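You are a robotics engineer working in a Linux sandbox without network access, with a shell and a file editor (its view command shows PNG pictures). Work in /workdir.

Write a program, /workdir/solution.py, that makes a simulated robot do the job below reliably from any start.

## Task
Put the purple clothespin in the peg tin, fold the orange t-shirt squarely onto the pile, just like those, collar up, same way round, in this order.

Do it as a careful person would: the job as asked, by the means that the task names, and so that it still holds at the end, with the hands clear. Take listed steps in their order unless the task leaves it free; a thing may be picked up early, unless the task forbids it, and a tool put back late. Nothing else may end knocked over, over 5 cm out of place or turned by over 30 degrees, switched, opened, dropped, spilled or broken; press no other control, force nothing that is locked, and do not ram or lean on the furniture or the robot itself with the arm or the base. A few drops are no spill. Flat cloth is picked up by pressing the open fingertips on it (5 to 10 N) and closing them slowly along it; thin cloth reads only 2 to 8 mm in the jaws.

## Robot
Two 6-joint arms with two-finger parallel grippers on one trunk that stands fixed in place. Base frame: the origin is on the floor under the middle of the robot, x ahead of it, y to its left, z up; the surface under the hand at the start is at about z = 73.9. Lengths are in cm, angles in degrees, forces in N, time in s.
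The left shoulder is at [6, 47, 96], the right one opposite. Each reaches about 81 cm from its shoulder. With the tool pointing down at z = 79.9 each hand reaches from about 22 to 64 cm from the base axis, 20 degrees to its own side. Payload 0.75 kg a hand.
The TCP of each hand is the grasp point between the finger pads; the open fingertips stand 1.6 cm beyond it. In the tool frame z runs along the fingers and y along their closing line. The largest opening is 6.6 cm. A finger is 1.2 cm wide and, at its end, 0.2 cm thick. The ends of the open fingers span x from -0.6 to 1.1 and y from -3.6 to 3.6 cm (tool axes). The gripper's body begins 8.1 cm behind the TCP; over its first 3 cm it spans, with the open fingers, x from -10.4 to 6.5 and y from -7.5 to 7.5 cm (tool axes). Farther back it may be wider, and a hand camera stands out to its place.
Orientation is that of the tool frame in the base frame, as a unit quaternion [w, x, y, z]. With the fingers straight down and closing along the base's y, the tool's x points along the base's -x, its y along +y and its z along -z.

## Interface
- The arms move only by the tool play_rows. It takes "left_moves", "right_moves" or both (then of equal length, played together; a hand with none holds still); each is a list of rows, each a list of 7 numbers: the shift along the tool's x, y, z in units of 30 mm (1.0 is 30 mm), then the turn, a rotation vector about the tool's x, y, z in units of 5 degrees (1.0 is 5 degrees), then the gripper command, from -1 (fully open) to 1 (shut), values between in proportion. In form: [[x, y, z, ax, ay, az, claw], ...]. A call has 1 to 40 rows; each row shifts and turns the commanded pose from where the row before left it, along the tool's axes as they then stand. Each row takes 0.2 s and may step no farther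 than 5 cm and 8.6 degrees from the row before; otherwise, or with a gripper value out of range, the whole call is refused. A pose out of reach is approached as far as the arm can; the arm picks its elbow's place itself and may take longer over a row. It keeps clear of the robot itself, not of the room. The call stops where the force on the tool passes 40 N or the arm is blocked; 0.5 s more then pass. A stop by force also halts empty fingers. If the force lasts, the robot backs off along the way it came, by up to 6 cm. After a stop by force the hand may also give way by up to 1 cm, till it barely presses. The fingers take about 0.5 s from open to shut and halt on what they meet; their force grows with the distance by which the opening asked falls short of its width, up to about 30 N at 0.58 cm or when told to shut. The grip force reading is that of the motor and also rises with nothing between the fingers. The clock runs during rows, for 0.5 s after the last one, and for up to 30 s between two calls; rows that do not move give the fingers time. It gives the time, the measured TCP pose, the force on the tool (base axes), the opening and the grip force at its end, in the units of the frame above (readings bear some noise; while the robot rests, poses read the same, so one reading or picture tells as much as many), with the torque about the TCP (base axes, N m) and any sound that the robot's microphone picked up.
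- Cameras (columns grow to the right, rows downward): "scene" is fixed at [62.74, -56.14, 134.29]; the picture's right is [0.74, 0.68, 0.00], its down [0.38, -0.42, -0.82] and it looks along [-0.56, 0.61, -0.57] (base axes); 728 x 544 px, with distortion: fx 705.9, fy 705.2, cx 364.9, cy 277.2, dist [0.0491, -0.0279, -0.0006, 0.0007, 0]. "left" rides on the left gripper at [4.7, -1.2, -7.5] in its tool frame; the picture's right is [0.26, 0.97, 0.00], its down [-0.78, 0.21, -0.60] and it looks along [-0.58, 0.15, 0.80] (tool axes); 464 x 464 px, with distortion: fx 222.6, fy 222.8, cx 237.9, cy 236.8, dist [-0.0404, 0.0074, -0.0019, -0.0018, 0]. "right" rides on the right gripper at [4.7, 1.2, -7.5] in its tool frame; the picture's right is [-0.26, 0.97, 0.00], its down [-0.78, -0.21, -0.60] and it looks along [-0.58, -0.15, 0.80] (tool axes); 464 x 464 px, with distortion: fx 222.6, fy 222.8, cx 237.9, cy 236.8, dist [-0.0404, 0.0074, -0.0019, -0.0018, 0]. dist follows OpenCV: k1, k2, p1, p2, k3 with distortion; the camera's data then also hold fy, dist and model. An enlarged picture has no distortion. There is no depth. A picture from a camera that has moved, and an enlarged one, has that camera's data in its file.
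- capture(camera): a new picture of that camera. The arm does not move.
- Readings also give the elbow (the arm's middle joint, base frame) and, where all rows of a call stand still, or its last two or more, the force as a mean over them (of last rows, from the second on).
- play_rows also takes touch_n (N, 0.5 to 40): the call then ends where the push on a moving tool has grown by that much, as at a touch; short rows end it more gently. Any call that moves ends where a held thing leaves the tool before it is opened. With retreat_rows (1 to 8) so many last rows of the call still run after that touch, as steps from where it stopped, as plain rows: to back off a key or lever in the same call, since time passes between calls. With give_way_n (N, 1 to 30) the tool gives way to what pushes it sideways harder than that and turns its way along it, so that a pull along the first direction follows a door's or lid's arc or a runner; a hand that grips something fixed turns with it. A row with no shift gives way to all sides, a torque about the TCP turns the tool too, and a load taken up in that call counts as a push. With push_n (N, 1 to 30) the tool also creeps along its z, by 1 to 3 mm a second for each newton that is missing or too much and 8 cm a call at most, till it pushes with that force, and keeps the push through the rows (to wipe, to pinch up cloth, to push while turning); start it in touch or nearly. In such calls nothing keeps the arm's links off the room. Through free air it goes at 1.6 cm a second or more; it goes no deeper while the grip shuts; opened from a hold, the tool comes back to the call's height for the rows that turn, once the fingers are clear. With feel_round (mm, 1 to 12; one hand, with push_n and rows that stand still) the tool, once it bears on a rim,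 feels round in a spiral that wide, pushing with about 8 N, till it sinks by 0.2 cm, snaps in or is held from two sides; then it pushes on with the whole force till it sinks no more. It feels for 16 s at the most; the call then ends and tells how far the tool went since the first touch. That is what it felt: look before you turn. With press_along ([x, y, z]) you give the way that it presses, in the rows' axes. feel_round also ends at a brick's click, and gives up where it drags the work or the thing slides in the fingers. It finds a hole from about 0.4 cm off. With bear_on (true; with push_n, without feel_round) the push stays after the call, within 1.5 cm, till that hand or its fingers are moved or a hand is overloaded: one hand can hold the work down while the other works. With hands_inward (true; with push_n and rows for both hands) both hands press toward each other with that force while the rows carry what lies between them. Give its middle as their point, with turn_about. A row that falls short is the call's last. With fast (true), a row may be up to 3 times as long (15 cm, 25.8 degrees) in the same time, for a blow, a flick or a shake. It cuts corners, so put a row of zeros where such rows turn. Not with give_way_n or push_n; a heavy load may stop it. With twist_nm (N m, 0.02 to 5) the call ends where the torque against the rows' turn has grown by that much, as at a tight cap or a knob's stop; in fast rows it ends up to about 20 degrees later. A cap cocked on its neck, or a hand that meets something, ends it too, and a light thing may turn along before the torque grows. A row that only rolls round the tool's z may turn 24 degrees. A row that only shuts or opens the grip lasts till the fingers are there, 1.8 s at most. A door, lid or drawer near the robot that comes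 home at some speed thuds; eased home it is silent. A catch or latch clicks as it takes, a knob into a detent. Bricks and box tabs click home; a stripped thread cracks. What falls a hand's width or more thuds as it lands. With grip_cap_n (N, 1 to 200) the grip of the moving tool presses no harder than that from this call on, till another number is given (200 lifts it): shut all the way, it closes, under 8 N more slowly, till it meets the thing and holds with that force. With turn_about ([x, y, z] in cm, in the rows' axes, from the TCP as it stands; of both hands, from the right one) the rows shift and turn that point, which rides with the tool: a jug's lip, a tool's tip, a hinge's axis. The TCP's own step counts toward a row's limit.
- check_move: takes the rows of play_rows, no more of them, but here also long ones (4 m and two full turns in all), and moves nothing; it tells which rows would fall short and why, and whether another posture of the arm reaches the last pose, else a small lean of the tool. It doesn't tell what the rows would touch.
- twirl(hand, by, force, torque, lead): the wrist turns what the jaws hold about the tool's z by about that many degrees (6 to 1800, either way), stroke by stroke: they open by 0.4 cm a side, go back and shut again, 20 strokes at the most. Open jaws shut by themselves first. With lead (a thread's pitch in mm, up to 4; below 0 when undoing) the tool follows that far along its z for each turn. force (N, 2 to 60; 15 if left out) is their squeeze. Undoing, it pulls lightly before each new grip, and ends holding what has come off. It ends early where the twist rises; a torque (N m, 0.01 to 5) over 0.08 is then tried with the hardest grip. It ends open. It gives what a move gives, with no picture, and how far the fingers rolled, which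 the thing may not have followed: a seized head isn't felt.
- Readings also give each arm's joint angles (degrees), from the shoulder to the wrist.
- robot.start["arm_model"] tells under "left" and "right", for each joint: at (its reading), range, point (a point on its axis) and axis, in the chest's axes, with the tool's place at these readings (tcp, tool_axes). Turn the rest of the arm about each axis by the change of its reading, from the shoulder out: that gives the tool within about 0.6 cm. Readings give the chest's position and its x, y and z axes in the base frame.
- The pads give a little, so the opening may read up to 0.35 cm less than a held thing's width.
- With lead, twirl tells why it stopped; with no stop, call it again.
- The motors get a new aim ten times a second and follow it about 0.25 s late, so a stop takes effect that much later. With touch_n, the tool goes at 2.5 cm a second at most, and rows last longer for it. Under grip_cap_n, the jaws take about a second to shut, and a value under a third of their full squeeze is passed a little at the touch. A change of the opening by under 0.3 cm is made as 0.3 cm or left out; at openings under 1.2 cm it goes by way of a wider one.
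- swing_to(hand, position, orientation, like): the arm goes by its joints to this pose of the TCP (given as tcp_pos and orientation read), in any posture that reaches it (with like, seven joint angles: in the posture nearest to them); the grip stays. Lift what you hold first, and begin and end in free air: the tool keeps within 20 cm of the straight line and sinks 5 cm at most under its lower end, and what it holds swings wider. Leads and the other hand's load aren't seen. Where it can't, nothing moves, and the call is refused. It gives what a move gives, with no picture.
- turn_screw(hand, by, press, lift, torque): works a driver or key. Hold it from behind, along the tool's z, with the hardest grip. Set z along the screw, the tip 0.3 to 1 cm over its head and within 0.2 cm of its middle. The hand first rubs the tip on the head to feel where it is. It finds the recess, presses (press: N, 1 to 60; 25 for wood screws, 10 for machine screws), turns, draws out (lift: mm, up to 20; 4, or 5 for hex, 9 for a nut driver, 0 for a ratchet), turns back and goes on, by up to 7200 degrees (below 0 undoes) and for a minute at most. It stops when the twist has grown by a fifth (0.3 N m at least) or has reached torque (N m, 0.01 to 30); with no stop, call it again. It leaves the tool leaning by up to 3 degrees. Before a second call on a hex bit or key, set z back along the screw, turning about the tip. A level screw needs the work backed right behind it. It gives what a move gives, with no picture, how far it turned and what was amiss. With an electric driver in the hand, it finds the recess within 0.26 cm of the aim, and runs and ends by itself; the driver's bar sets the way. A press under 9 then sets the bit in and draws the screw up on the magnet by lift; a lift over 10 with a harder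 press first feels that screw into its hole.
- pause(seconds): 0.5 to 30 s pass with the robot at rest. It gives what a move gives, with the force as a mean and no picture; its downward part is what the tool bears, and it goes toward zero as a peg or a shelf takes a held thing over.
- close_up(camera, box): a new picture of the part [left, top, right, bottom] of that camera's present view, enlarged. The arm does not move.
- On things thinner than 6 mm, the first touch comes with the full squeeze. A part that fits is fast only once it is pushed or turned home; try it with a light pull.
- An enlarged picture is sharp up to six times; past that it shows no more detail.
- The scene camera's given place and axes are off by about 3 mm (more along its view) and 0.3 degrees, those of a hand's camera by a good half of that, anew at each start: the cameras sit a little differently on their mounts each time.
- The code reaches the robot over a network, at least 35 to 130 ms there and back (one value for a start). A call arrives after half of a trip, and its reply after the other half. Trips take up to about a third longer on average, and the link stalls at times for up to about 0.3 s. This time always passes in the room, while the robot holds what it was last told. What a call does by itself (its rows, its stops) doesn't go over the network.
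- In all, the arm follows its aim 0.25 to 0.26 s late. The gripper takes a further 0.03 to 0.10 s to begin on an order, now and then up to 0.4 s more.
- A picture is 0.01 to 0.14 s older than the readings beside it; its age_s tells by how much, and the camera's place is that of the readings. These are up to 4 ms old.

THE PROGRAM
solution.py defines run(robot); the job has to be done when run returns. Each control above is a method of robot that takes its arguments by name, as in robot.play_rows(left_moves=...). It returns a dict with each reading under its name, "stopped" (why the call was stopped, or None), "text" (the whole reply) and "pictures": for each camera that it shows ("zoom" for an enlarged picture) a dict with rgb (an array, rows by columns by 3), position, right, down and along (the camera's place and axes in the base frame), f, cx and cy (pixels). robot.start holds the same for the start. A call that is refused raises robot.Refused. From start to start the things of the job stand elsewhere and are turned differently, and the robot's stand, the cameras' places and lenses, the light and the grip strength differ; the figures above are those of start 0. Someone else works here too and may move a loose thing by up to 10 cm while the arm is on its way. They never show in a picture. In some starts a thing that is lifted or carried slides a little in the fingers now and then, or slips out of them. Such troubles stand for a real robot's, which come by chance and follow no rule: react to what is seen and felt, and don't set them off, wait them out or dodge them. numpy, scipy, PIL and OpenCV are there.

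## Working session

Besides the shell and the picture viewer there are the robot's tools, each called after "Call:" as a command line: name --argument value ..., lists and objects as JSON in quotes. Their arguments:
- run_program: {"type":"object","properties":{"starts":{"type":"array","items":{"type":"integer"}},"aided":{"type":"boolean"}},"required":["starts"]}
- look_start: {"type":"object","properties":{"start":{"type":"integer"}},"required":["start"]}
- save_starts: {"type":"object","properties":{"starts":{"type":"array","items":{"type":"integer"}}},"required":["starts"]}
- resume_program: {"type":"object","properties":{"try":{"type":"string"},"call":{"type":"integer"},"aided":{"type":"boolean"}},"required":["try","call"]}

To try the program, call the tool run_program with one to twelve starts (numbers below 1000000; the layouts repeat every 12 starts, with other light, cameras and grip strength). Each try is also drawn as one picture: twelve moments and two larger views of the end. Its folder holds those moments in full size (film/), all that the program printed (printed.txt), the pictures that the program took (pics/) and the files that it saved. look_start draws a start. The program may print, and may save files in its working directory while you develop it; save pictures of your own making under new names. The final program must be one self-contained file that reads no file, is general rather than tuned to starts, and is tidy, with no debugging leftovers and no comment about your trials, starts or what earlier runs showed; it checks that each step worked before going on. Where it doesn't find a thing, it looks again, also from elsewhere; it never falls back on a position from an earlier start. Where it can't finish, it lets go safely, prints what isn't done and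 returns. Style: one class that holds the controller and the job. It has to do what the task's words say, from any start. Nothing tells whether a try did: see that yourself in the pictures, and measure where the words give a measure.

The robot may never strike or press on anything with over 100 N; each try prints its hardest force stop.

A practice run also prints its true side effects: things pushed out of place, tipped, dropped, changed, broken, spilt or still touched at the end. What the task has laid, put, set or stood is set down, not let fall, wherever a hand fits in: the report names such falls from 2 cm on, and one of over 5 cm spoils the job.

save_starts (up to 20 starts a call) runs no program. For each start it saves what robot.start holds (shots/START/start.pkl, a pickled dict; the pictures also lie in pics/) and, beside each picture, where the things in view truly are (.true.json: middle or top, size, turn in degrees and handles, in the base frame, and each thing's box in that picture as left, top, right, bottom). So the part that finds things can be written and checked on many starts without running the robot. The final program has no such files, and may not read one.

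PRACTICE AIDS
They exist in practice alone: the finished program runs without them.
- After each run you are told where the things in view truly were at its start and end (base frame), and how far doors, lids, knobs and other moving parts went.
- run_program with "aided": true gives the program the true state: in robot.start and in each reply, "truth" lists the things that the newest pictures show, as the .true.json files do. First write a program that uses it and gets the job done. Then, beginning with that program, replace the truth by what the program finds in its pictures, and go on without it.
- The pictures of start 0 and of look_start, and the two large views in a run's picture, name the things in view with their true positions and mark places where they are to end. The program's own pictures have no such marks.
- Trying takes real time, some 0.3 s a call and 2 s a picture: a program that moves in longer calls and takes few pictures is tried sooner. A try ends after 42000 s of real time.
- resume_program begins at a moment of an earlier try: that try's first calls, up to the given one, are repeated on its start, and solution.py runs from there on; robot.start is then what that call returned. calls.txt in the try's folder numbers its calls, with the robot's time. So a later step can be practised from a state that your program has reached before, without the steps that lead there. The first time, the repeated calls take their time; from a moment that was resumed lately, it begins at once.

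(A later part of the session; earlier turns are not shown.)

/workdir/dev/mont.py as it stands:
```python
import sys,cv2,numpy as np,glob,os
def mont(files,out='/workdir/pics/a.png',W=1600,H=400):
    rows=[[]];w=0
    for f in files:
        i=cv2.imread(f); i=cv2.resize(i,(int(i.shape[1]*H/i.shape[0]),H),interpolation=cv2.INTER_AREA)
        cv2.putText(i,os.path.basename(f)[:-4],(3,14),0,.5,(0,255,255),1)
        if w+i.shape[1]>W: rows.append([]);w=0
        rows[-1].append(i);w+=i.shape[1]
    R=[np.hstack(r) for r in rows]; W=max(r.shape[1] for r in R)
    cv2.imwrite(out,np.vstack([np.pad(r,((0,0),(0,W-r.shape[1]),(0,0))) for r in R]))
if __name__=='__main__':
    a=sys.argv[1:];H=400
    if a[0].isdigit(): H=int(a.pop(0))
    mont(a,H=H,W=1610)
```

Call:
run_program --starts '[7,10,6,11,1]' --aided true

```text
start 7: the program ran to its end; ended at 192 s after 178 calls; force stops 0; side effects: yard peg tin is still touched; picture: runs/015_start7/film.png
truly, at the start (base frame, cm): purple clothespin middle [34.4, 32.3, 73.5], turned 114.0 degrees; peg tin top [26.0, -37.4, 73.5], turned 167.0 degrees; orange t-shirt middle [43.0, 0.4, 73.3], its own corners (two of the hem, then the upper outer ends) [[19.7, -16.0, 73.2], [20.1, 17.3, 73.3], [54.8, 25.5, 73.3], [54.2, -25.0, 73.3]], the middle of its top edge [63.3, 0.2, 73.2], 100% lying open; peg tin middle [26.0, -37.4, 75.1], turned -103.0 degrees; folded child t-shirt middle [48.7, -42.5, 76.2], turned -93.0 degrees; folded child t-shirt middle [48.5, -42.4, 74.0], turned -95.0 degrees; clothespin jaw middle [35.1, 32.8, 73.5], turned to -0.0 degrees (shut 0.0, open 14.0)
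truly, at the end (base frame, cm): purple clothespin middle [34.4, 32.3, 73.5], turned 114.0 degrees; orange t-shirt middle [47.4, -41.3, 76.0], its own corners (two of the hem, then the upper outer ends) [[56.8, -26.4, 73.4], [54.0, -54.9, 77.0], [51.5, -38.4, 75.8], [53.5, -43.0, 76.0]], the middle of its top edge [57.4, -45.9, 73.8], 33% lying open; folded child t-shirt middle [26.0, -49.1, 75.2], turned -115.0 degrees; peg tin middle [15.2, -34.8, 74.6], turned -122.0 degrees; folded child t-shirt middle [45.8, -44.7, 74.0], turned -101.0 degrees
truly, parts that move: clothespin jaw turns from 0 (shut) to 14 (open) degrees: -0 at the start, -0 to -0 on the way, -0 at the end

start 10: the program ran to its end; ended at 295 s after 281 calls; force stops 0; side effects: yard pile was pushed out of place; yard pile was pushed out of place; picture: runs/015_start10/film.png
truly, at the start (base frame, cm): purple clothespin middle [29.5, 20.2, 74.3], turned 17.0 degrees; peg tin top [32.9, -38.8, 74.3], turned -163.0 degrees; orange t-shirt middle [49.9, 0.9, 74.1], its own corners (two of the hem, then the upper outer ends) [[26.9, -15.9, 74.0], [26.6, 17.4, 74.1], [61.2, 26.2, 74.1], [61.6, -24.3, 74.1]], the middle of its top edge [70.2, 1.0, 74.0], 100% lying open; clothespin jaw middle [29.8, 19.5, 74.3], turned to -0.0 degrees (shut 0.0, open 14.0); peg tin middle [32.9, -38.8, 75.8], turned -73.0 degrees; folded child t-shirt middle [57.8, -42.6, 77.0], turned -80.0 degrees; folded child t-shirt middle [57.8, -41.7, 74.8], turned -83.0 degrees
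truly, at the end (base frame, cm): purple clothespin middle [29.0, 24.9, 74.3], turned 4.0 degrees; orange t-shirt middle [58.0, -41.6, 75.6], its own corners (two of the hem, then the upper outer ends) [[58.9, -28.5, 74.0], [65.0, -46.9, 75.4], [71.0, -40.1, 74.1], [60.1, -41.3, 75.0]], the middle of its top edge [68.8, -36.2, 75.0], 36% lying open; folded child t-shirt middle [37.3, -54.8, 77.0], turned -98.0 degrees; folded child t-shirt middle [47.6, -50.4, 74.8], turned -99.0 degrees; peg tin middle [31.3, -38.7, 75.8], turned -81.0 degrees; rag carton middle [68.8, -70.0, 79.8], turned -84.0 degrees
truly, parts that move: clothespin jaw turns from 0 (shut) to 14 (open) degrees: -0 at the start, -0 to -0 on the way, -0 at the end

start 6: the program ran to its end; ended at 274 s after 245 calls; force stops 0; side effects: none; picture: runs/015_start6/film.png
truly, at the start (base frame, cm): purple clothespin middle [44.2, 34.0, 73.8], turned -143.0 degrees; peg tin top [24.6, -33.2, 73.7], turned 168.0 degrees; orange t-shirt middle [45.9, 3.0, 73.5], its own corners (two of the hem, then the upper outer ends) [[23.6, -14.9, 73.5], [21.8, 18.4, 73.5], [56.0, 28.8, 73.6], [58.7, -21.6, 73.6]], the middle of its top edge [66.1, 4.1, 73.4], 100% lying open; clothespin jaw middle [43.6, 34.6, 73.8], turned to -0.0 degrees (shut 0.0, open 14.0); peg tin middle [24.6, -33.2, 75.3], turned -102.0 degrees; folded child t-shirt middle [53.0, -40.2, 76.4], turned -66.0 degrees; folded child t-shirt middle [52.7, -40.0, 74.3], turned -68.0 degrees
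truly, at the end (base frame, cm): purple clothespin middle [44.2, 34.0, 73.8], turned -143.0 degrees; peg tin top [24.6, -33.2, 73.7], turned 168.0 degrees; orange t-shirt middle [50.3, -36.2, 77.4], its own corners (two of the hem, then the upper outer ends) [[51.9, -21.0, 73.4], [63.5, -38.9, 78.4], [50.6, -32.7, 78.5], [55.8, -32.0, 78.1]], the middle of its top edge [61.2, -33.6, 77.7], 33% lying open; folded child t-shirt middle [52.4, -41.4, 76.4], turned -69.0 degrees; folded child t-shirt middle [52.6, -40.1, 74.3], turned -69.0 degrees; rag carton middle [62.4, -66.3, 79.3], turned -84.0 degrees; peg tin middle [24.6, -33.2, 75.3], turned -102.0 degrees
truly, parts that move: clothespin jaw turns from 0 (shut) to 14 (open) degrees: -0 at the start, -0 to -0 on the way, -0 at the end

start 11: the program ran to its end; ended at 171 s after 160 calls; force stops 0; side effects: none; picture: runs/015_start11/film.png
truly, at the start (base frame, cm): purple clothespin middle [52.8, 24.0, 74.5], turned 88.0 degrees; peg tin top [33.3, -41.8, 74.4], turned 179.0 degrees; orange t-shirt middle [50.6, -12.0, 74.2], its own corners (two of the hem, then the upper outer ends) [[26.6, -27.5, 74.2], [28.3, 5.8, 74.2], [63.4, 12.6, 74.3], [60.7, -37.8, 74.3]], the middle of its top edge [70.8, -13.1, 74.2], 100% lying open; peg tin middle [33.3, -41.8, 76.0], turned -91.0 degrees; folded child t-shirt middle [54.3, -55.1, 77.1], turned -87.0 degrees; folded child t-shirt middle [54.3, -54.3, 75.0], turned -90.0 degrees; clothespin jaw middle [53.6, 24.1, 74.5], turned to -0.0 degrees (shut 0.0, open 14.0)
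truly, at the end (base frame, cm): purple clothespin middle [52.8, 24.0, 74.5], turned 88.0 degrees; peg tin top [32.1, -40.9, 74.4], turned 171.0 degrees; orange t-shirt middle [53.3, -54.4, 77.2], its own corners (two of the hem, then the upper outer ends) [[57.0, -42.2, 74.4], [60.5, -59.7, 74.1], [53.7, -51.2, 77.4], [59.4, -53.1, 74.6]], the middle of its top edge [65.8, -53.5, 74.2], 30% lying open; folded child t-shirt middle [32.4, -55.9, 76.8], turned -73.0 degrees; folded child t-shirt middle [45.8, -54.9, 75.0], turned -92.0 degrees; peg tin middle [32.1, -40.9, 76.0], turned -99.0 degrees; rag carton middle [64.2, -83.2, 80.0], turned -90.0 degrees
truly, parts that move: clothespin jaw turns from 0 (shut) to 14 (open) degrees: -0 at the start, -0 to -0 on the way, -0 at the end

start 1: the program ran to its end; ended at 201 s after 182 calls; force stops 0; side effects: none; picture: runs/015_start1/film.png
truly, at the start (base frame, cm): purple clothespin middle [29.1, 24.8, 74.3], turned 60.0 degrees; peg tin top [26.7, -49.7, 74.3], turned -179.0 degrees; orange t-shirt middle [46.8, -11.0, 74.1], its own corners (two of the hem, then the upper outer ends) [[22.4, -25.9, 74.0], [24.9, 7.3, 74.1], [60.1, 13.3, 74.1], [56.4, -37.1, 74.1]], the middle of its top edge [67.0, -12.5, 74.0], 100% lying open; folded child t-shirt middle [50.0, -51.2, 77.0], turned -111.0 degrees; folded child t-shirt middle [49.9, -50.8, 74.8], turned -113.0 degrees; peg tin middle [26.7, -49.7, 75.9], turned -89.0 degrees; clothespin jaw middle [29.9, 24.5, 74.3], turned to -0.0 degrees (shut 0.0, open 14.0)
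truly, at the end (base frame, cm): purple clothespin middle [29.3, 26.5, 74.3], turned 46.0 degrees; peg tin top [23.8, -49.9, 74.3], turned -169.0 degrees; orange t-shirt middle [49.5, -52.1, 77.5], its own corners (two of the hem, then the upper outer ends) [[57.4, -41.5, 74.0], [50.8, -68.3, 74.9], [53.8, -50.2, 77.4], [56.7, -53.8, 74.9]], the middle of its top edge [59.2, -56.2, 74.0], 31% lying open; peg tin middle [23.8, -49.9, 75.9], turned -79.0 degrees; folded child t-shirt middle [37.4, -44.7, 77.0], turned -149.0 degrees; folded child t-shirt middle [42.3, -49.5, 74.8], turned -140.0 degrees
truly, parts that move: clothespin jaw turns from 0 (shut) to 14 (open) degrees: -0 at the start, -0 to -0 on the way, -0 at the end
```

```bash
cd /workdir; python3 dev/mont.py 200 $(for n in 7 10 6 11 1; do ls runs/015_start$n/pics/*zoom*.png; done); for n in 7 10 6 11 1; do echo == $n; grep -E "RES|!!|stop|REL|short|PACKET|POSE|other arm" runs/015_start$n/log.txt | cut -c1-200; done
```

```text
== 7
POSE [19.9  0.7 73. ] -0.6
POSE [23.8  8.  73. ] -0.1
RES [('right', 0.23, 31.6), ('left', 0.24, 30.8)]
POSE [23.6 -9.  73. ] -3.2
RES [('left', 0.23, 31.4), ('right', 0.21, 31.1)]
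POSE [26.5  1.4 73. ] 13.8
RES [('left', 0.32, 31.4), ('right', 0.29, 30.9)]
PACKET [35.2  2.1 73. ] 10.9
RES [('left', 0.68, 30.8), ('right', 0.61, 31.2)]
  !! reach left [61.   2.8 66.8] -3.238176940507607
  !! reach left [62.9  2.  66.8] -4.774659907788546
  !! reach left [63.1  1.9 70.8] -2.6075754725564764
PACKET [51.8 -4.9 73. ] 152.2
RES [('right', 0.61, 31.5)]
REL Q [[5.9, -12.6, -1.1], [7.2, 16.5, -3.8], [-9.2, 11.6, -0.7], [-11.8, -6.6, 2.0]] neck [ 8.9 -2.9 -3.4] top 3.0
== 10
POSE [26.8  0.7 73.8] 0.3
POSE [26.4  7.  73.8] 2.8
RES [('right', 0.19, 33.1), ('left', 0.0, 24.7)]
RES [('left', 0.0, 24.6)]
RES [('left', 0.0, 25.7)]
  !! reach left [ 25.6 -25.7  77.2] 0.12284965722060903
  !! reach left [ 25.6 -25.7  77.2] 0.12284965722060903
  !! reach left [ 25.3 -27.1  77.8] -0.6676886506348616
POSE [26.3 -2.3 73.8] -10.7
RES [('left', 0.25, 3.1), ('right', 0.0, 23.2)]
RES [('right', 0.0, 26.1)]
RES [('right', 0.0, 25.8)]
POSE [25.2  3.3 73.8] 13.3
147 hover t=160.2 w=1030 stopped in row 15 (left hand): the arm was blocked (arm near the robot's body); the commanded pose is now the measured one
RES [('left', 0.68, 18.7), ('right', 0.15, 33.1)]
PACKET [32.2  3.4 73.8] 10.1
RES [('left', 0.34, 29.0), ('right', 0.59, 32.8)]
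  !! reach left [59.8  0.7 67.7] -3.0101915306044944
  !! reach left [61.7 -0.1 67.7] -4.560942509705733
  !! reach left [61.9 -0.3 71.7] -2.45097934057155
PACKET [52.2 -5.7 73.8] 151.3
RES [('right', 0.11, 33.0)]
REL Q [[-8.9, -7.4, -0.3], [12.8, -10.2, -3.6], [3.6, 14.8, -4.0], [-12.6, 9.9, -2.8]] neck [11.9  4.4 -3. ] top 1.2
== 6
POSE [22.7  1.7 73.4] 3.1
POSE [24.4  8.3 73.4] 3.5
RES [('right', 0.2, 32.8), ('left', 0.18, 32.9)]
POSE [23.8 -7.9 73.4] -4.0
RES [('left', 0.22, 33.0), ('right', 0.22, 32.9)]
POSE [25.3  1.5 73.4] 13.2
RES [('left', 0.4, 33.1), ('right', 0.24, 32.6)]
PACKET [34.   3.2 73.4] 11.0
RES [('left', 0.68, 33.3), ('right', 0.66, 32.6)]
  !! reach left [60.1  2.8 66.2] -3.152969153777235
  !! reach left [61.9  2.  66.2] -4.665323595773273
  !! reach left [62.2  1.8 70.2] -2.438002980643695
PACKET [ 54.  -14.4  73.4] 144.3
RES [('right', 0.02, 32.7)]
RES [('right', 0.2, 32.5)]
REL Q [[-11.1, -4.6, 2.1], [9.2, -6.1, 0.2], [6.8, 18.0, -4.0], [-10.1, 13.5, -3.5]] neck [10.2  2.7  0.3] top 3.0
== 11
POSE [ 27.4 -10.8  74. ] -3.0
RES [('left', 0.22, 33.0), ('right', 0.23, 32.9)]
POSE [23.7  8.6 74. ] 0.1
RES [('right', 0.2, 33.0), ('left', 0.18, 32.5)]
POSE [25.6 -3.1 74. ] -7.6
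RES [('left', 0.35, 32.6), ('right', 0.36, 33.0)]
PACKET [34.2 -0.4 74. ] -11.5
RES [('left', 0.79, 25.3), ('right', 0.58, 33.3)]
  !! reach left [60.2  3.4 67.6] -1.9970477897309848
  !! reach left [62.   2.5 67.6] -3.531813275665421
  !! reach left [62.3  2.4 71.6] -1.3638947336625442
PACKET [54.9 -7.  74. ] 136.6
RES [('right', 0.34, 33.5)]
REL Q [[-8.9, -7.4, 2.0], [11.5, -7.1, -3.6], [8.6, 11.5, -3.8], [-10.8, 7.4, 0.1]] neck [11.6  1.  -3.9] top 3.2
== 1
POSE [23.6 -9.3 73.8] -4.2
RES [('left', 0.17, 32.7), ('right', 0.2, 33.2)]
POSE [24.   8.  73.8] 0.3
RES [('right', 0.2, 33.0), ('left', 0.2, 33.1)]
POSE [25.2 -3.6 73.8] -6.6
RES [('left', 0.37, 6.5), ('right', 0.34, 33.0)]
PACKET [32.3 -1.5 73.8] -5.5
RES [('left', 0.61, 33.4), ('right', 0.51, 32.9)]
  !! reach left [61.1  4.  67.3] -2.4419020459403598
  !! reach left [63.   3.2 67.3] -3.980160577451869
  !! reach left [63.2  3.  71.3] -1.8139566086576053
PACKET [51.4 -4.6 73.8] 160.7
RES [('right', 0.34, 33.0)]
REL Q [[6.9, -15.7, -3.1], [11.8, 2.5, -3.7], [3.0, 12.7, -4.0], [-9.2, -9.4, 1.4]] neck [10.4 -1.4 -4. ] top 3.9
```

View /workdir/pics/a.png

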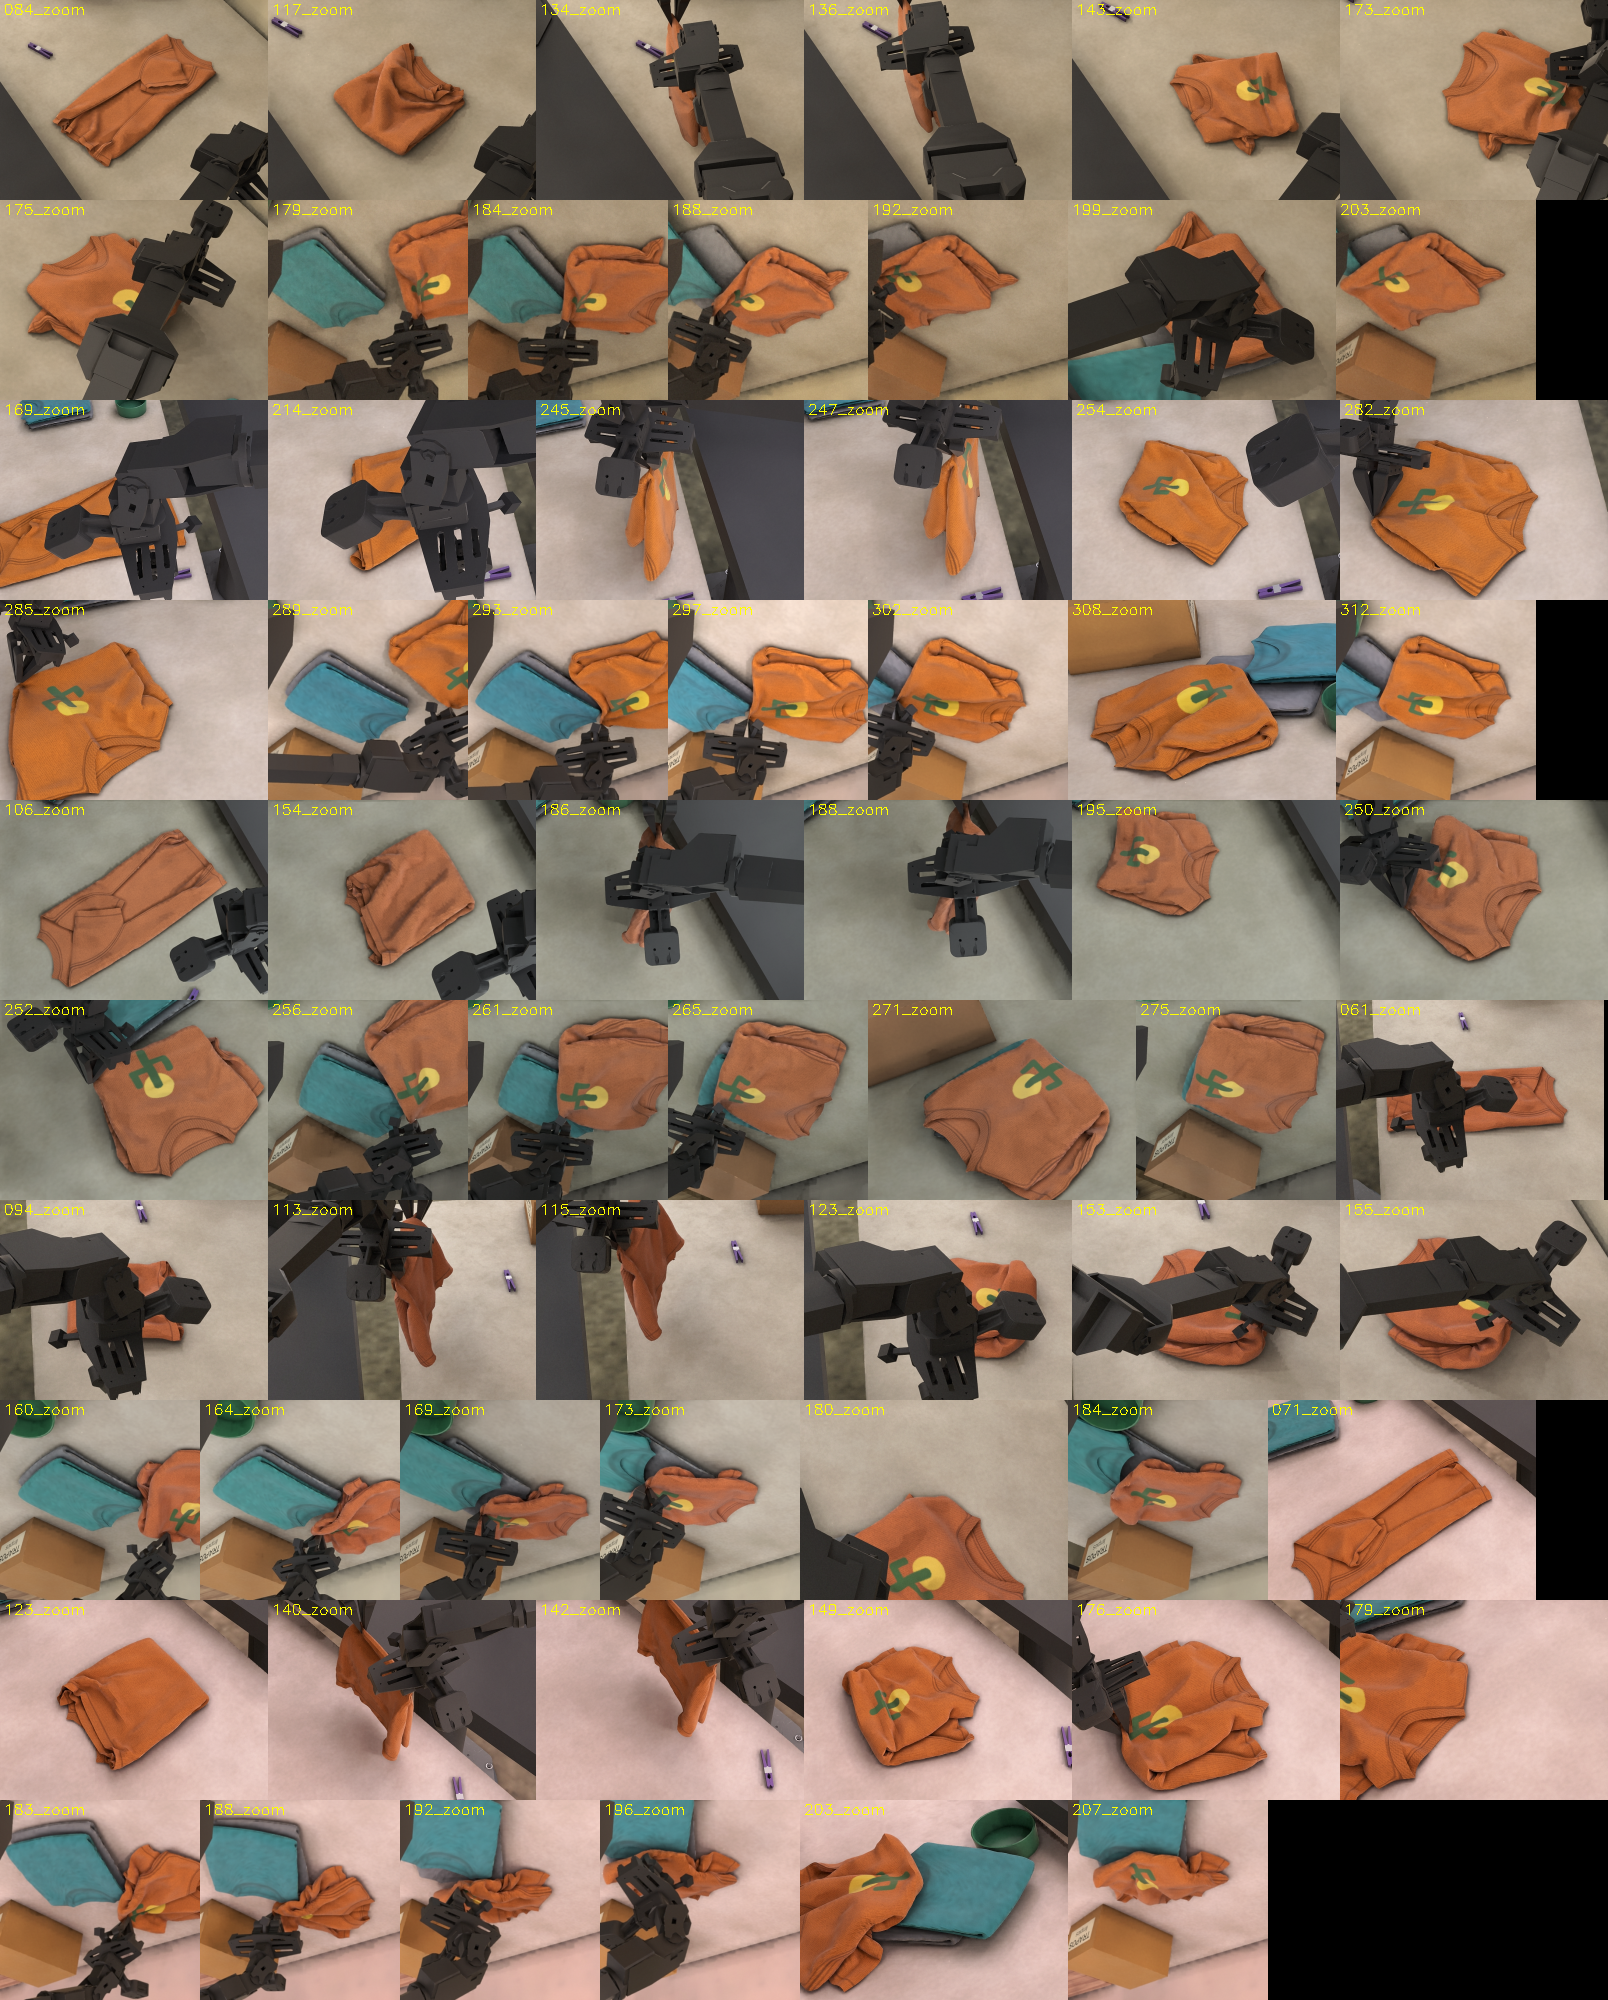

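```bash
cd /workdir; python3 dev/mont.py 320 $(for n in 7 6 11 1 2; do ls runs/013_start$n/pics/*zoom*.png; done) runs/015_start7/pics/{084,117,143}_zoom.png runs/015_start6/pics/{106,154,195}_zoom.png runs/015_start1/pics/{071,123,149}_zoom.png runs/015_start10/pics/247_zoom.png; grep -E "shirt|RES" runs/015_start7/log.txt | cut -c1-130 | uniq | head -40; grep -A3 -E "^1(3[0-9]|4[0-5]) (lay|settle|release)" runs/015_start7/log.txt | cut -c1-200 | head -30
```

```text
   shirt [[19.7, -16.0, 73.2], [20.1, 17.3, 73.3], [54.8, 25.5, 73.3], [54.2, -25.0, 73.3]] [63.3, 0.2, 73.2] 73.9 Q [[19.7, -16.0
   shirt [[24.0, -8.6, 73.2], [23.7, 24.7, 73.2], [58.5, 33.3, 73.2], [57.7, -17.1, 73.2]] [66.9, 8.0, 73.2] 73.9 Q [[24.0, -8.6, 
RES [('right', 0.23, 31.6), ('left', 0.24, 30.8)]
   shirt [[25.2, -23.2, 75.5], [24.1, 7.5, 73.3], [59.4, 15.0, 73.3], [55.8, -31.9, 80.8]] [66.1, -10.9, 73.2] 81.7 Q [[25.2, -23.
   shirt [[24.5, -12.4, 74.6], [24.5, 7.6, 73.2], [59.6, 14.2, 73.2], [55.6, -5.7, 74.3]] [65.9, -11.0, 73.2] 76.1 Q [[24.5, -15.2
RES [('left', 0.23, 31.4), ('right', 0.21, 31.1)]
   shirt [[29.0, -4.0, 74.6], [25.3, 18.5, 76.0], [57.8, 32.3, 80.9], [57.6, 14.3, 74.3]] [68.9, 11.6, 73.2] 81.5 Q [[30.7, -6.7, 
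   shirt [[29.1, -4.0, 74.6], [26.2, 8.6, 74.9], [61.5, 4.4, 74.0], [57.2, 14.2, 74.2]] [68.7, 11.8, 73.2] 76.1 Q [[30.7, -6.7, 73
RES [('left', 0.32, 31.4), ('right', 0.29, 30.9)]
   shirt [[28.4, -6.1, 98.2], [27.8, 7.9, 98.3], [47.2, -1.5, 74.1], [43.2, 8.4, 74.2]] [54.6, 6.1, 73.2] 98.3 Q [[28.4, -8.6, 96.
   shirt [[49.0, -0.7, 84.0], [45.5, 11.9, 84.4], [47.1, -1.5, 74.1], [43.1, 8.3, 74.2]] [54.6, 6.1, 73.2] 84.4 Q [[36.7, -7.9, 75
   shirt [[55.5, 1.1, 73.7], [54.1, 13.2, 74.8], [46.9, -1.6, 74.0], [43.2, 8.5, 74.1]] [54.4, 5.8, 73.2] 78.9 Q [[36.7, -7.0, 75.
RES [('left', 0.68, 30.8), ('right', 0.61, 31.2)]
   shirt [[29.7, -3.0, 79.5], [34.1, 17.9, 78.9], [27.5, 3.6, 86.5], [29.5, 12.5, 87.6]] [28.4, 9.5, 77.8] 99.3 Q [[32.6, -3.1, 80
   shirt [[30.8, -3.3, 79.7], [35.4, 17.2, 78.6], [27.8, 3.2, 86.3], [30.4, 12.0, 87.3]] [29.8, 8.6, 77.5] 99.0 Q [[33.6, -3.4, 81
   shirt [[39.0, -12.2, 73.2], [42.4, 13.0, 74.2], [41.6, -2.8, 74.5], [38.9, 1.4, 74.5]] [34.4, 4.3, 73.3] 78.9 Q [[48.7, -13.4, 
RES [('right', 0.61, 31.5)]
   shirt [[39.3, -7.2, 73.2], [66.1, -0.4, 74.1], [50.4, -6.1, 74.5], [54.2, -2.8, 75.0]] [55.1, 2.2, 73.2] 79.3 Q [[46.0, -18.9, 
   shirt [[47.5, -8.5, 73.2], [73.6, -17.7, 74.1], [57.1, -14.9, 74.2], [62.1, -14.0, 75.0]] [65.3, -10.0, 73.2] 79.7 Q [[65.5, -2
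   shirt [[53.8, -14.3, 73.2], [74.0, -34.1, 74.1], [60.1, -24.6, 74.2], [64.9, -26.0, 74.9]] [69.5, -23.7, 73.2] 79.8 Q [[61.5, -
   shirt [[59.5, -20.2, 73.2], [65.3, -48.8, 74.0], [59.0, -33.2, 74.3], [62.2, -36.9, 74.7]] [67.2, -38.3, 73.2] 80.2 Q [[50.5, -
   shirt [[58.2, -26.2, 73.3], [53.8, -54.7, 77.1], [52.4, -38.0, 75.7], [54.0, -42.7, 76.1]] [57.7, -46.0, 73.9] 79.1 Q [[53.7, -
   shirt [[56.8, -26.4, 73.4], [54.0, -54.9, 77.0], [51.5, -38.4, 75.8], [53.5, -43.0, 76.0]] [57.4, -45.9, 73.8] 80.2 Q [[53.9, -
130 settle t=148.5 w=1027 
    r p=[55.77 -1.32 74.91] d=[-0.99  1.51  1.54] dr=[1.9 0.4 0.4] lean=38 F=[-3.2, -0.6, 6.2] gap=4.47 g=0.2
131 press t=150.2 w=1043 
    r p=[55.82 -1.28 74.82] d=[-0.94  1.55  1.44] dr=[2.3 0.3 0.3] lean=39 F=[-4.6, -1.8, 7.4] gap=4.49 g=0.7
--
134 settle t=152.0 w=1059 
    r p=[57.09 -3.34 74.91] d=[-1.31  0.92 -2.14] dr=[1.2 1.5 0.3] lean=37 F=[-2.5, -0.2, 1.7] gap=4.47 g=0.5
135 settle t=152.9 w=1066 
    r p=[57.42 -3.64 75.45] d=[-1.38  0.53 -2.69] dr=[0.5 1.6 0.7] lean=37 F=[-1.9, -0.3, -0.9] gap=4.46 g=0.6
136 press t=154.7 w=1080 
    r p=[57.83 -3.47 75.09] d=[-0.96  0.71 -3.05] dr=[1.2 0.9 0.3] lean=37 F=[-4.3, -2.1, 2.5] gap=4.46 g=0.5
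--
141 settle t=158.8 w=1117 
    r p=[58.68 -5.1  74.98] d=[-1.27  0.82 -2.38] dr=[0.9 2.  0.1] lean=37 F=[1.7, 1.4, -0.8] gap=4.47 g=0.4
142 settle t=159.6 w=1123 
    r p=[58.71 -5.25 75.45] d=[-1.55  0.35 -3.  ] dr=[0.3 2.2 0.6] lean=36 F=[0.8, 0.0, -2.6] gap=4.46 g=0.3
143 press t=161.3 w=1137 
    r p=[59.31 -5.   75.83] d=[-0.95  0.6  -2.62] dr=[1.1 0.9 0.2] lean=37 F=[-3.1, -1.9, 1.8] gap=4.46 g=0.1
```

View /workdir/pics/a.png

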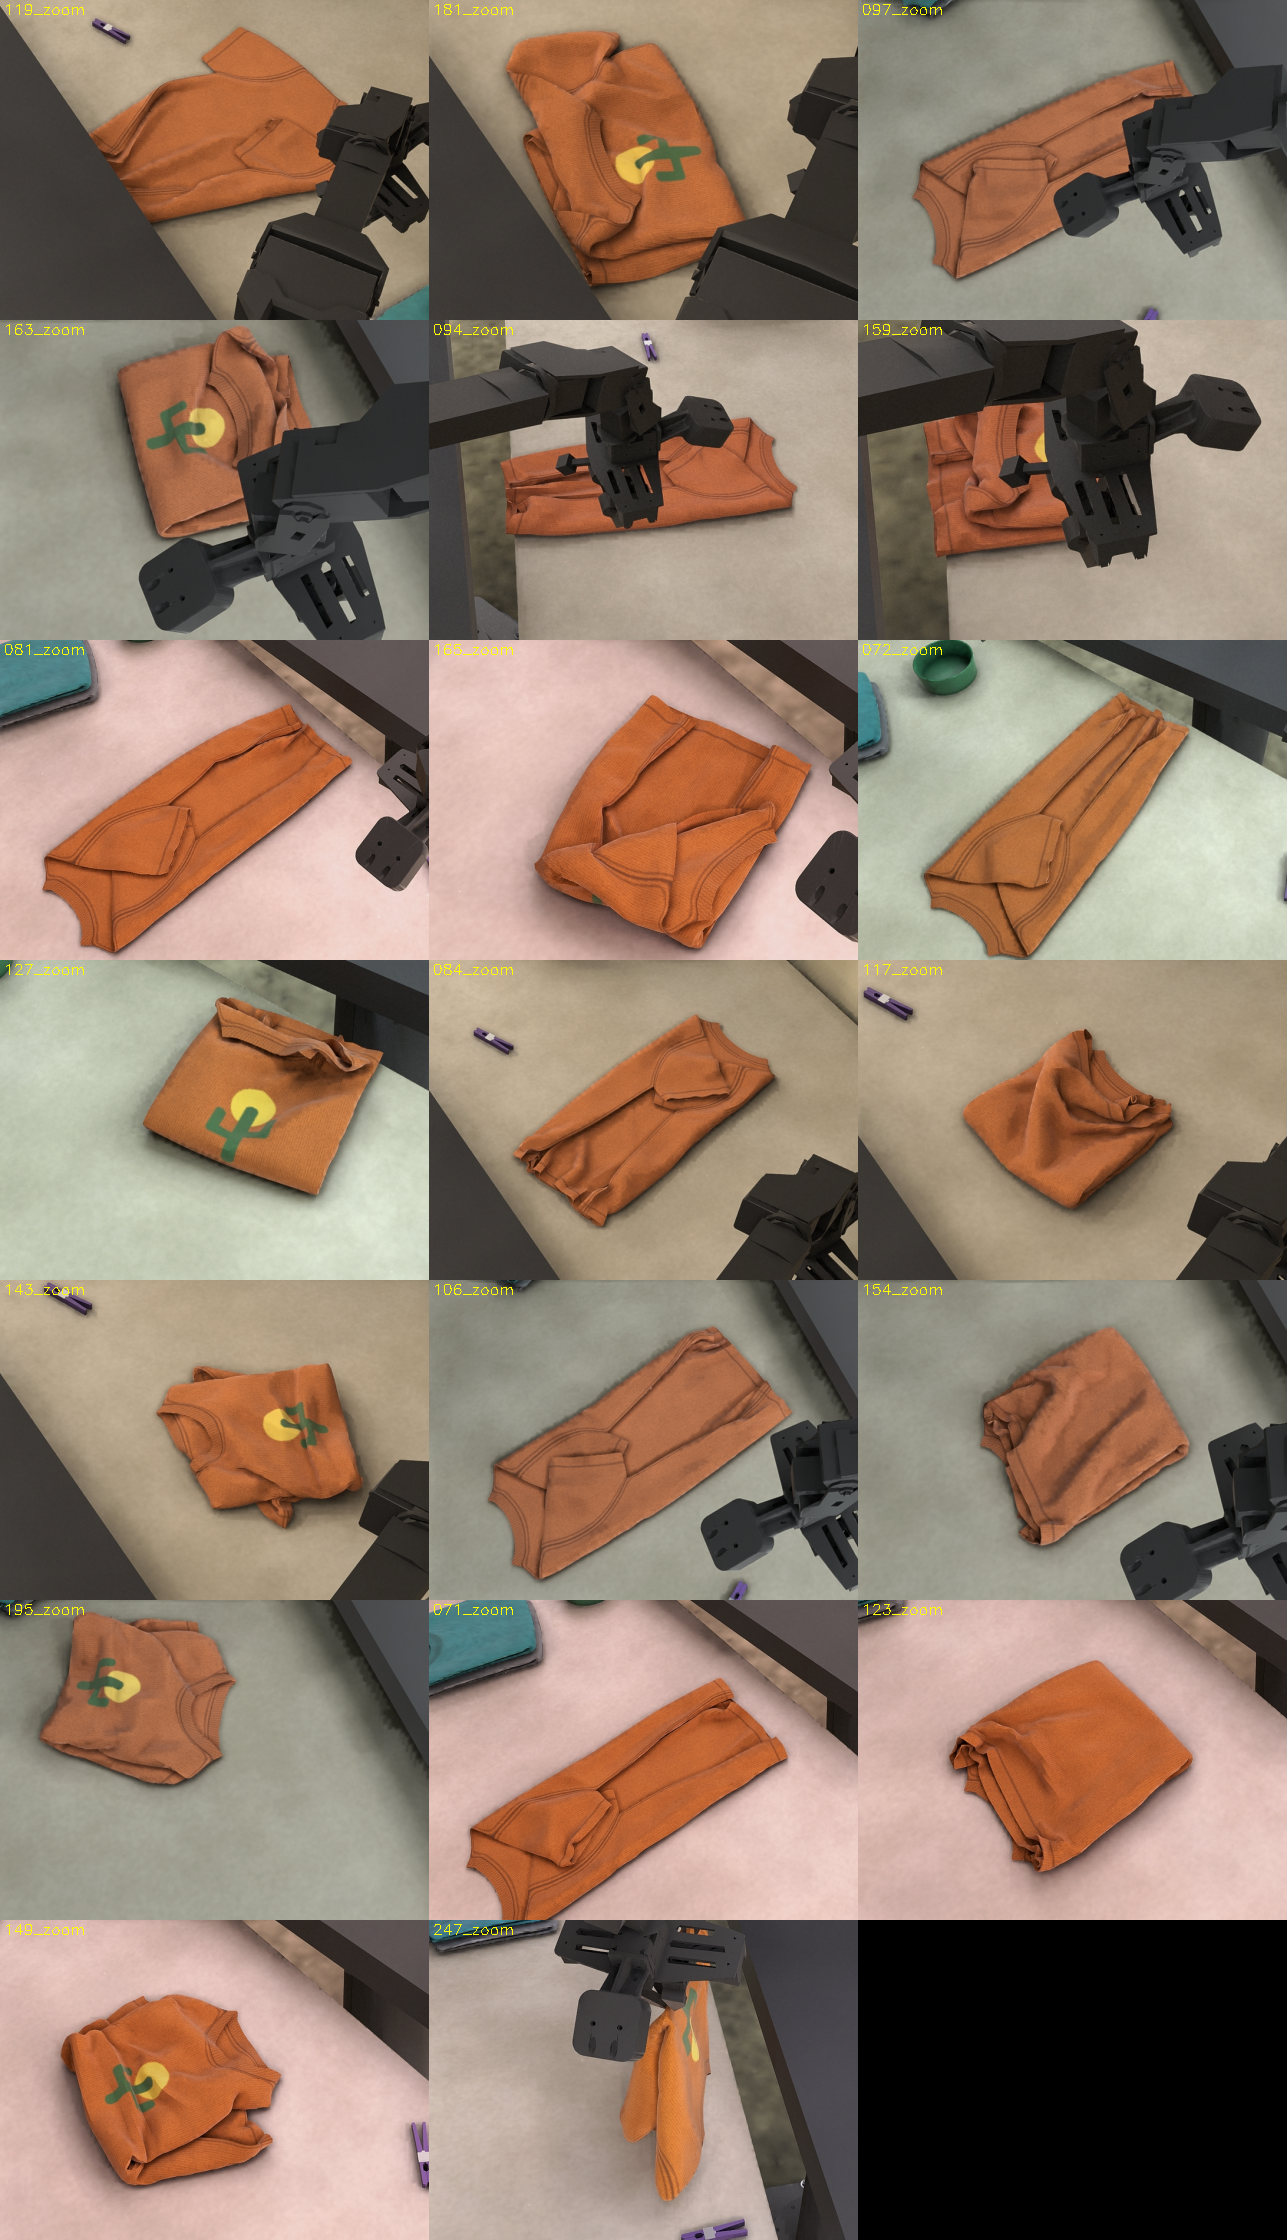

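```bash
cd /workdir; python3 dev/mont.py 228 $(for n in 010 011 012; do ls runs/${n}_start1/pics/*zoom*.png; done)
```

```text
(no output)
```

View /workdir/pics/a.png

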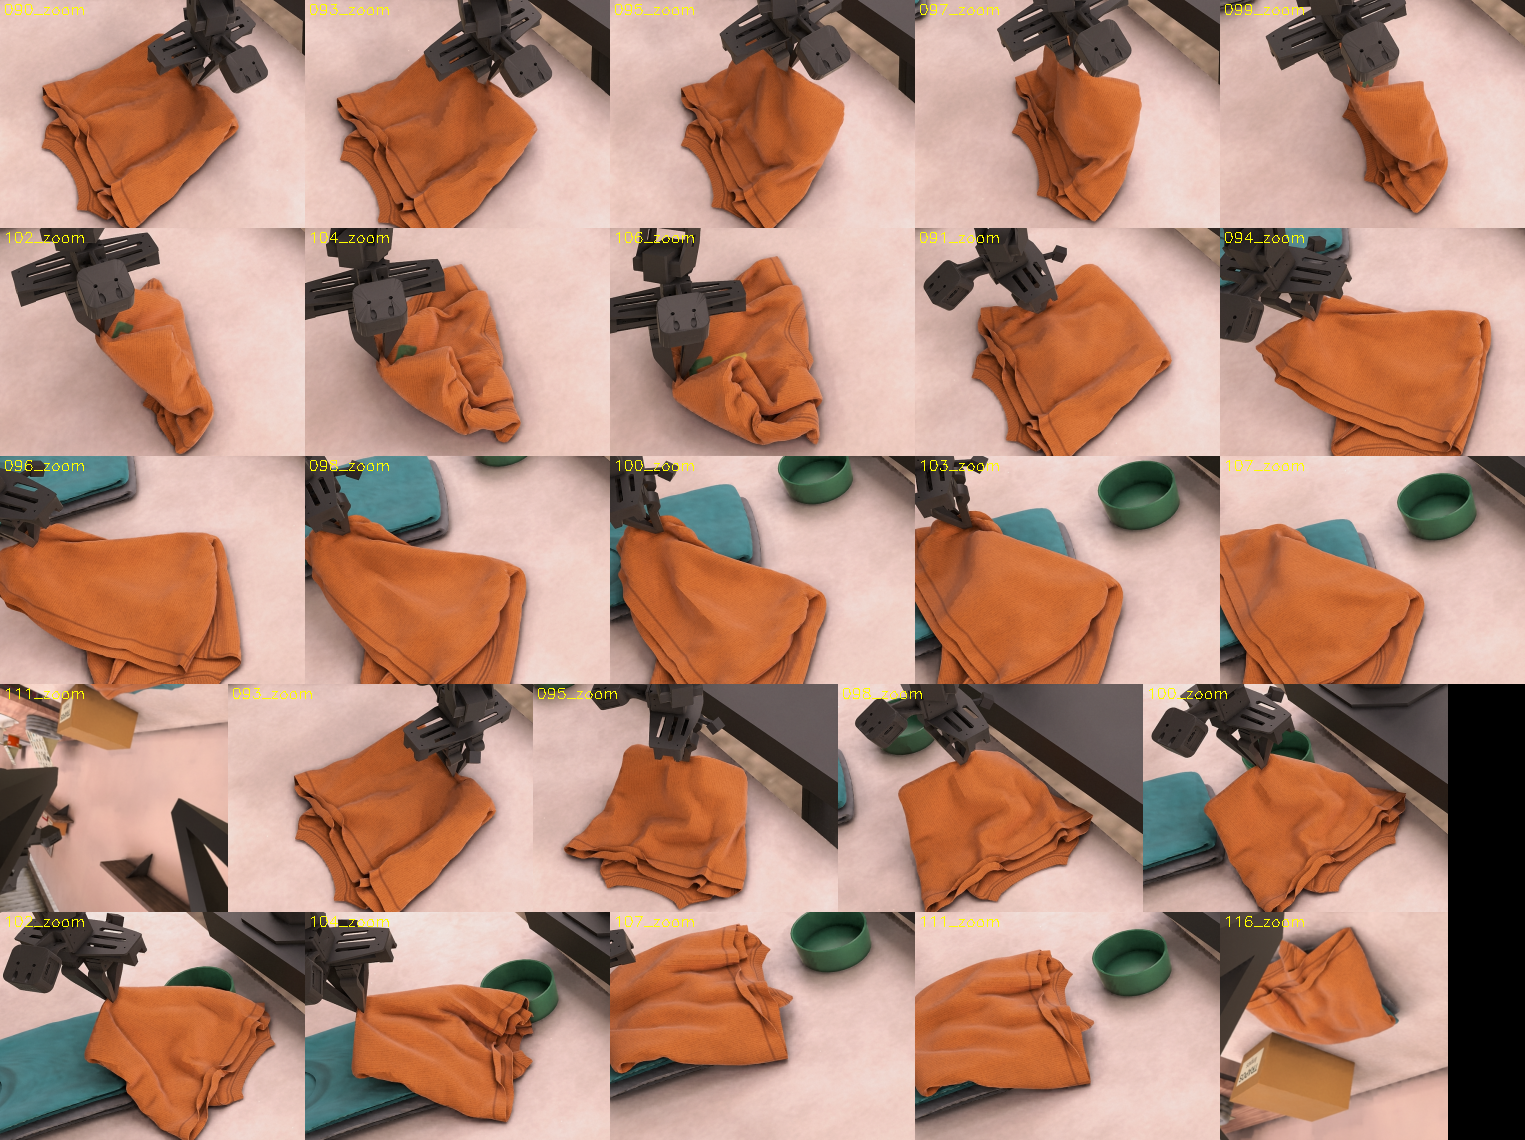

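```bash
cd /workdir; grep -A2 -E "^[0-9]+ (down|lay|up|over) " runs/015_start7/log.txt | cut -c1-330 | grep -v '^--'; grep -B1 -A22 -m1 "^POSE .26.4" runs/015_start10/log.txt | cut -c1-170 | tail -20;  grep -E "MISS|locate" runs/015_start10/log.txt | head -24
```

```text
84 up t=99.4 w=647 
    l p=[27.79  6.68 96.4 ] d=[-0.17  0.18 -1.9 ] dr=[ 0.9  0.7 -0.4] lean=19 F=[-0.5, 0.0, -1.5] gap=0.32 g=30.8
    r p=[28.21 -7.1  97.19] d=[ 0.25 -0.6  -1.39] dr=[-1.5  0.2  0.2] lean=18 F=[0.3, 0.0, -1.3] gap=0.27 g=30.8
88 over t=103.1 w=679 
    l p=[45.93 10.93 82.51] d=[-0.45 -0.04 -0.79] dr=[-0.3  0.6 -0.1] lean=20 F=[-3.3, 0.8, 0.8] gap=0.32 g=31.3
    r p=[49.17 -1.75 83.16] d=[ 0.03 -0.02 -0.42] dr=[-0.4  0.1  0.2] lean=20 F=[-4.9, -4.3, -0.3] gap=0.27 g=31.7
92 lay t=105.2 w=700 
    l p=[51.06 11.32 74.48] d=[-0.35 -0.33 -0.62] dr=[-0.6  0.5 -0.3] lean=21 F=[-3.2, 0.7, 2.9] gap=0.32 g=31.6
    r p=[53.01 -0.98 75.48] d=[0.08 0.34 0.09] dr=[-0.2 -0.1  0.2] lean=26 F=[0.6, 0.2, 1.4] gap=0.27 g=30.6
114 up t=128.3 w=875 
    l p=[31.29 15.57 97.17] d=[ 0.7  -0.52 -1.36] dr=[-0.1  0.5  4. ] lean=20 F=[1.1, -3.7, -0.5] gap=0.65 g=30.9
    r p=[26.48  0.45 96.88] d=[ 2.76 -0.91 -1.76] dr=[-1.2  0.   5.8] lean=19 F=[2.0, 4.3, -0.8] gap=0.6 g=30.7
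116 down t=129.1 w=885 
    l p=[31.74 15.37 96.77] d=[-9.73  4.35  9.75] dr=[-0.9 -0.3  3.8] lean=21 F=[0.0, -1.7, 0.1] gap=0.65 g=31.3
    r p=[26.5   0.43 96.84] d=[-8.09  4.15  9.7 ] dr=[-1.3 -0.   5.5] lean=19 F=[2.1, 3.9, 0.1] gap=0.6 g=30.7
118 lay t=132.1 w=924 
    l p=[40.77 10.29 84.13] d=[-10.67   3.92   9.1 ] dr=[-0.6  0.9  3.3] lean=22 F=[-0.5, -5.6, -4.5] gap=0.66 g=31.3
    r p=[42.41 -5.34 76.99] d=[-2.15  3.03  1.86] dr=[ 2.8 -0.5  2.2] lean=23 F=[-3.1, 7.2, 5.4] gap=0.6 g=31.4
    l p=[28.53 -8.7  76.01] d=[-0.22  0.01 -0.25] dr=[ 0.5  0.4 -0.3] lean=4 F=[-2.6, 5.4, -0.3] gap=6.0 g=0.0
8 snap right t=None w=46 
   locate 0.104 [-2.  -0.6  0. ] -10
9 snap left t=None w=46 
   locate 0.134 [-0.2 -0.5  0. ] 0
10 go t=15.4 w=53 
    r p=[ 59.61 -16.56  74.37] d=[ 0.08 -0.16 -0.94] dr=[-0.3  1.2  0. ] lean=15 F=[6.2, 2.8, -0.2] gap=3.19 g=0.1
    l p=[28.62 -9.25 74.9 ] d=[ 0.07 -0.04 -0.16] dr=[ 0.2  0.3 -0.2] lean=4 F=[-2.1, 5.6, 0.4] gap=3.19 g=0.0
11 settle t=16.4 w=60 
    r p=[ 59.4  -16.52  74.82] d=[-0.06 -0.27 -1.34] dr=[-0.5  1.3 -0.1] lean=15 F=[4.9, 2.8, -1.0] gap=3.19 g=0.2
12 settle t=17.1 w=64 
    r p=[ 59.13 -16.58  74.8 ] d=[-0.45 -0.45 -1.81] dr=[-0.9  1.8 -0.1] lean=14 F=[0.5, 0.5, -0.9] gap=3.19 g=0.0
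13 press t=18.9 w=78 
    r p=[ 59.69 -16.24  74.69] d=[ 0.11 -0.1  -1.92] dr=[-0.2  0.7 -0.2] lean=15 F=[-4.5, -2.3, 1.3] gap=3.19 g=0.0
    l p=[28.68 -9.5  74.11] d=[ 0.13 -0.29 -0.95] dr=[ 0.  -0.1 -0.1] lean=4 F=[-1.7, 6.5, 6.1] gap=3.21 g=0.3
14 press t=20.2 w=94 
    r p=[ 60.01 -16.05  74.31] d=[ 0.24 -0.06 -0.44] dr=[ 0.1  0.2 -0.2] lean=16 F=[-5.4, -2.6, 3.4] gap=3.19 g=0.1
    l p=[28.74 -9.64 74.14] d=[ 0.28 -0.36  0.  ] dr=[-0.4 -0.2 -0.2] lean=5 F=[0.7, 1.7, 6.1] gap=3.21 g=0.8
15 press t=21.3 w=108 
    r p=[ 60.16 -15.97  74.31] d=[ 0.35 -0.02  0.01] dr=[ 0.1 -0.2 -0.2] lean=16 F=[-4.2, -2.5, 5.6] gap=3.19 g=0.1
   locate 0.104 [-2.  -0.6  0. ] -10
   locate 0.134 [-0.2 -0.5  0. ] 0
   locate 0.085 [-0.2  0.1  0. ] -10
   locate 0.116 [-0.1 -0.3  0. ] 0
MISS {'right': array([-0.29,  0.84]), 'left': array([0.15, 0.28])} {'right': array([-2.2, -0.5,  0.3]), 'left': array([-0.3, -0.8,  0.4])}
   locate 0.079 [-0.4 -0.3  0. ] -10
MISS {'right': array([-0.5 ,  0.75])} {'right': array([-2.6, -0.8,  0.3])}
   locate 0.116 [ 0.1 -1.4  0. ] 0
   locate 0.112 [-0.3  0.   0. ] 0
MISS {'left': array([0.4 , 0.28])} {'left': array([-0.5, -2.2,  0.6])}
   locate 0.116 [ 0.1 -1.4  0. ] 0
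   locate 0.113 [-0.5  0.2  0. ] 0
MISS {'left': array([0.64, 0.33])} {'left': array([-0.9, -3.4,  0.7])}
   locate 0.107 [0. 0. 0.] 0
MISS {'left': array([0.63, 0.1 ])} {'left': array([-0.9, -3.4,  0.6])}
   locate 0.113 [-0.1  0.1  0. ] 0
MISS {'left': array([0.7 , 0.16])} {'left': array([-1. , -3.3,  0.6])}
   locate 0.106 [-0.3  0.1  0. ] 0
   locate 0.128 [0.2 0.5 0. ] -5
   locate 0.075 [0.1 0.3 0. ] 5
   locate 0.111 [-0.3  1.2  0. ] -5
MISS {'left': array([-0.68, -0.23]), 'right': array([-1.28, -0.86])} {'left': array([-0.2,  0.4,  0.5]), 'right': array([-0.1,  1.7,  1.4])}
   locate 0.092 [-0.3  0.3  0. ] 0
   locate 0.081 [-1.   0.9  0. ] 0
```

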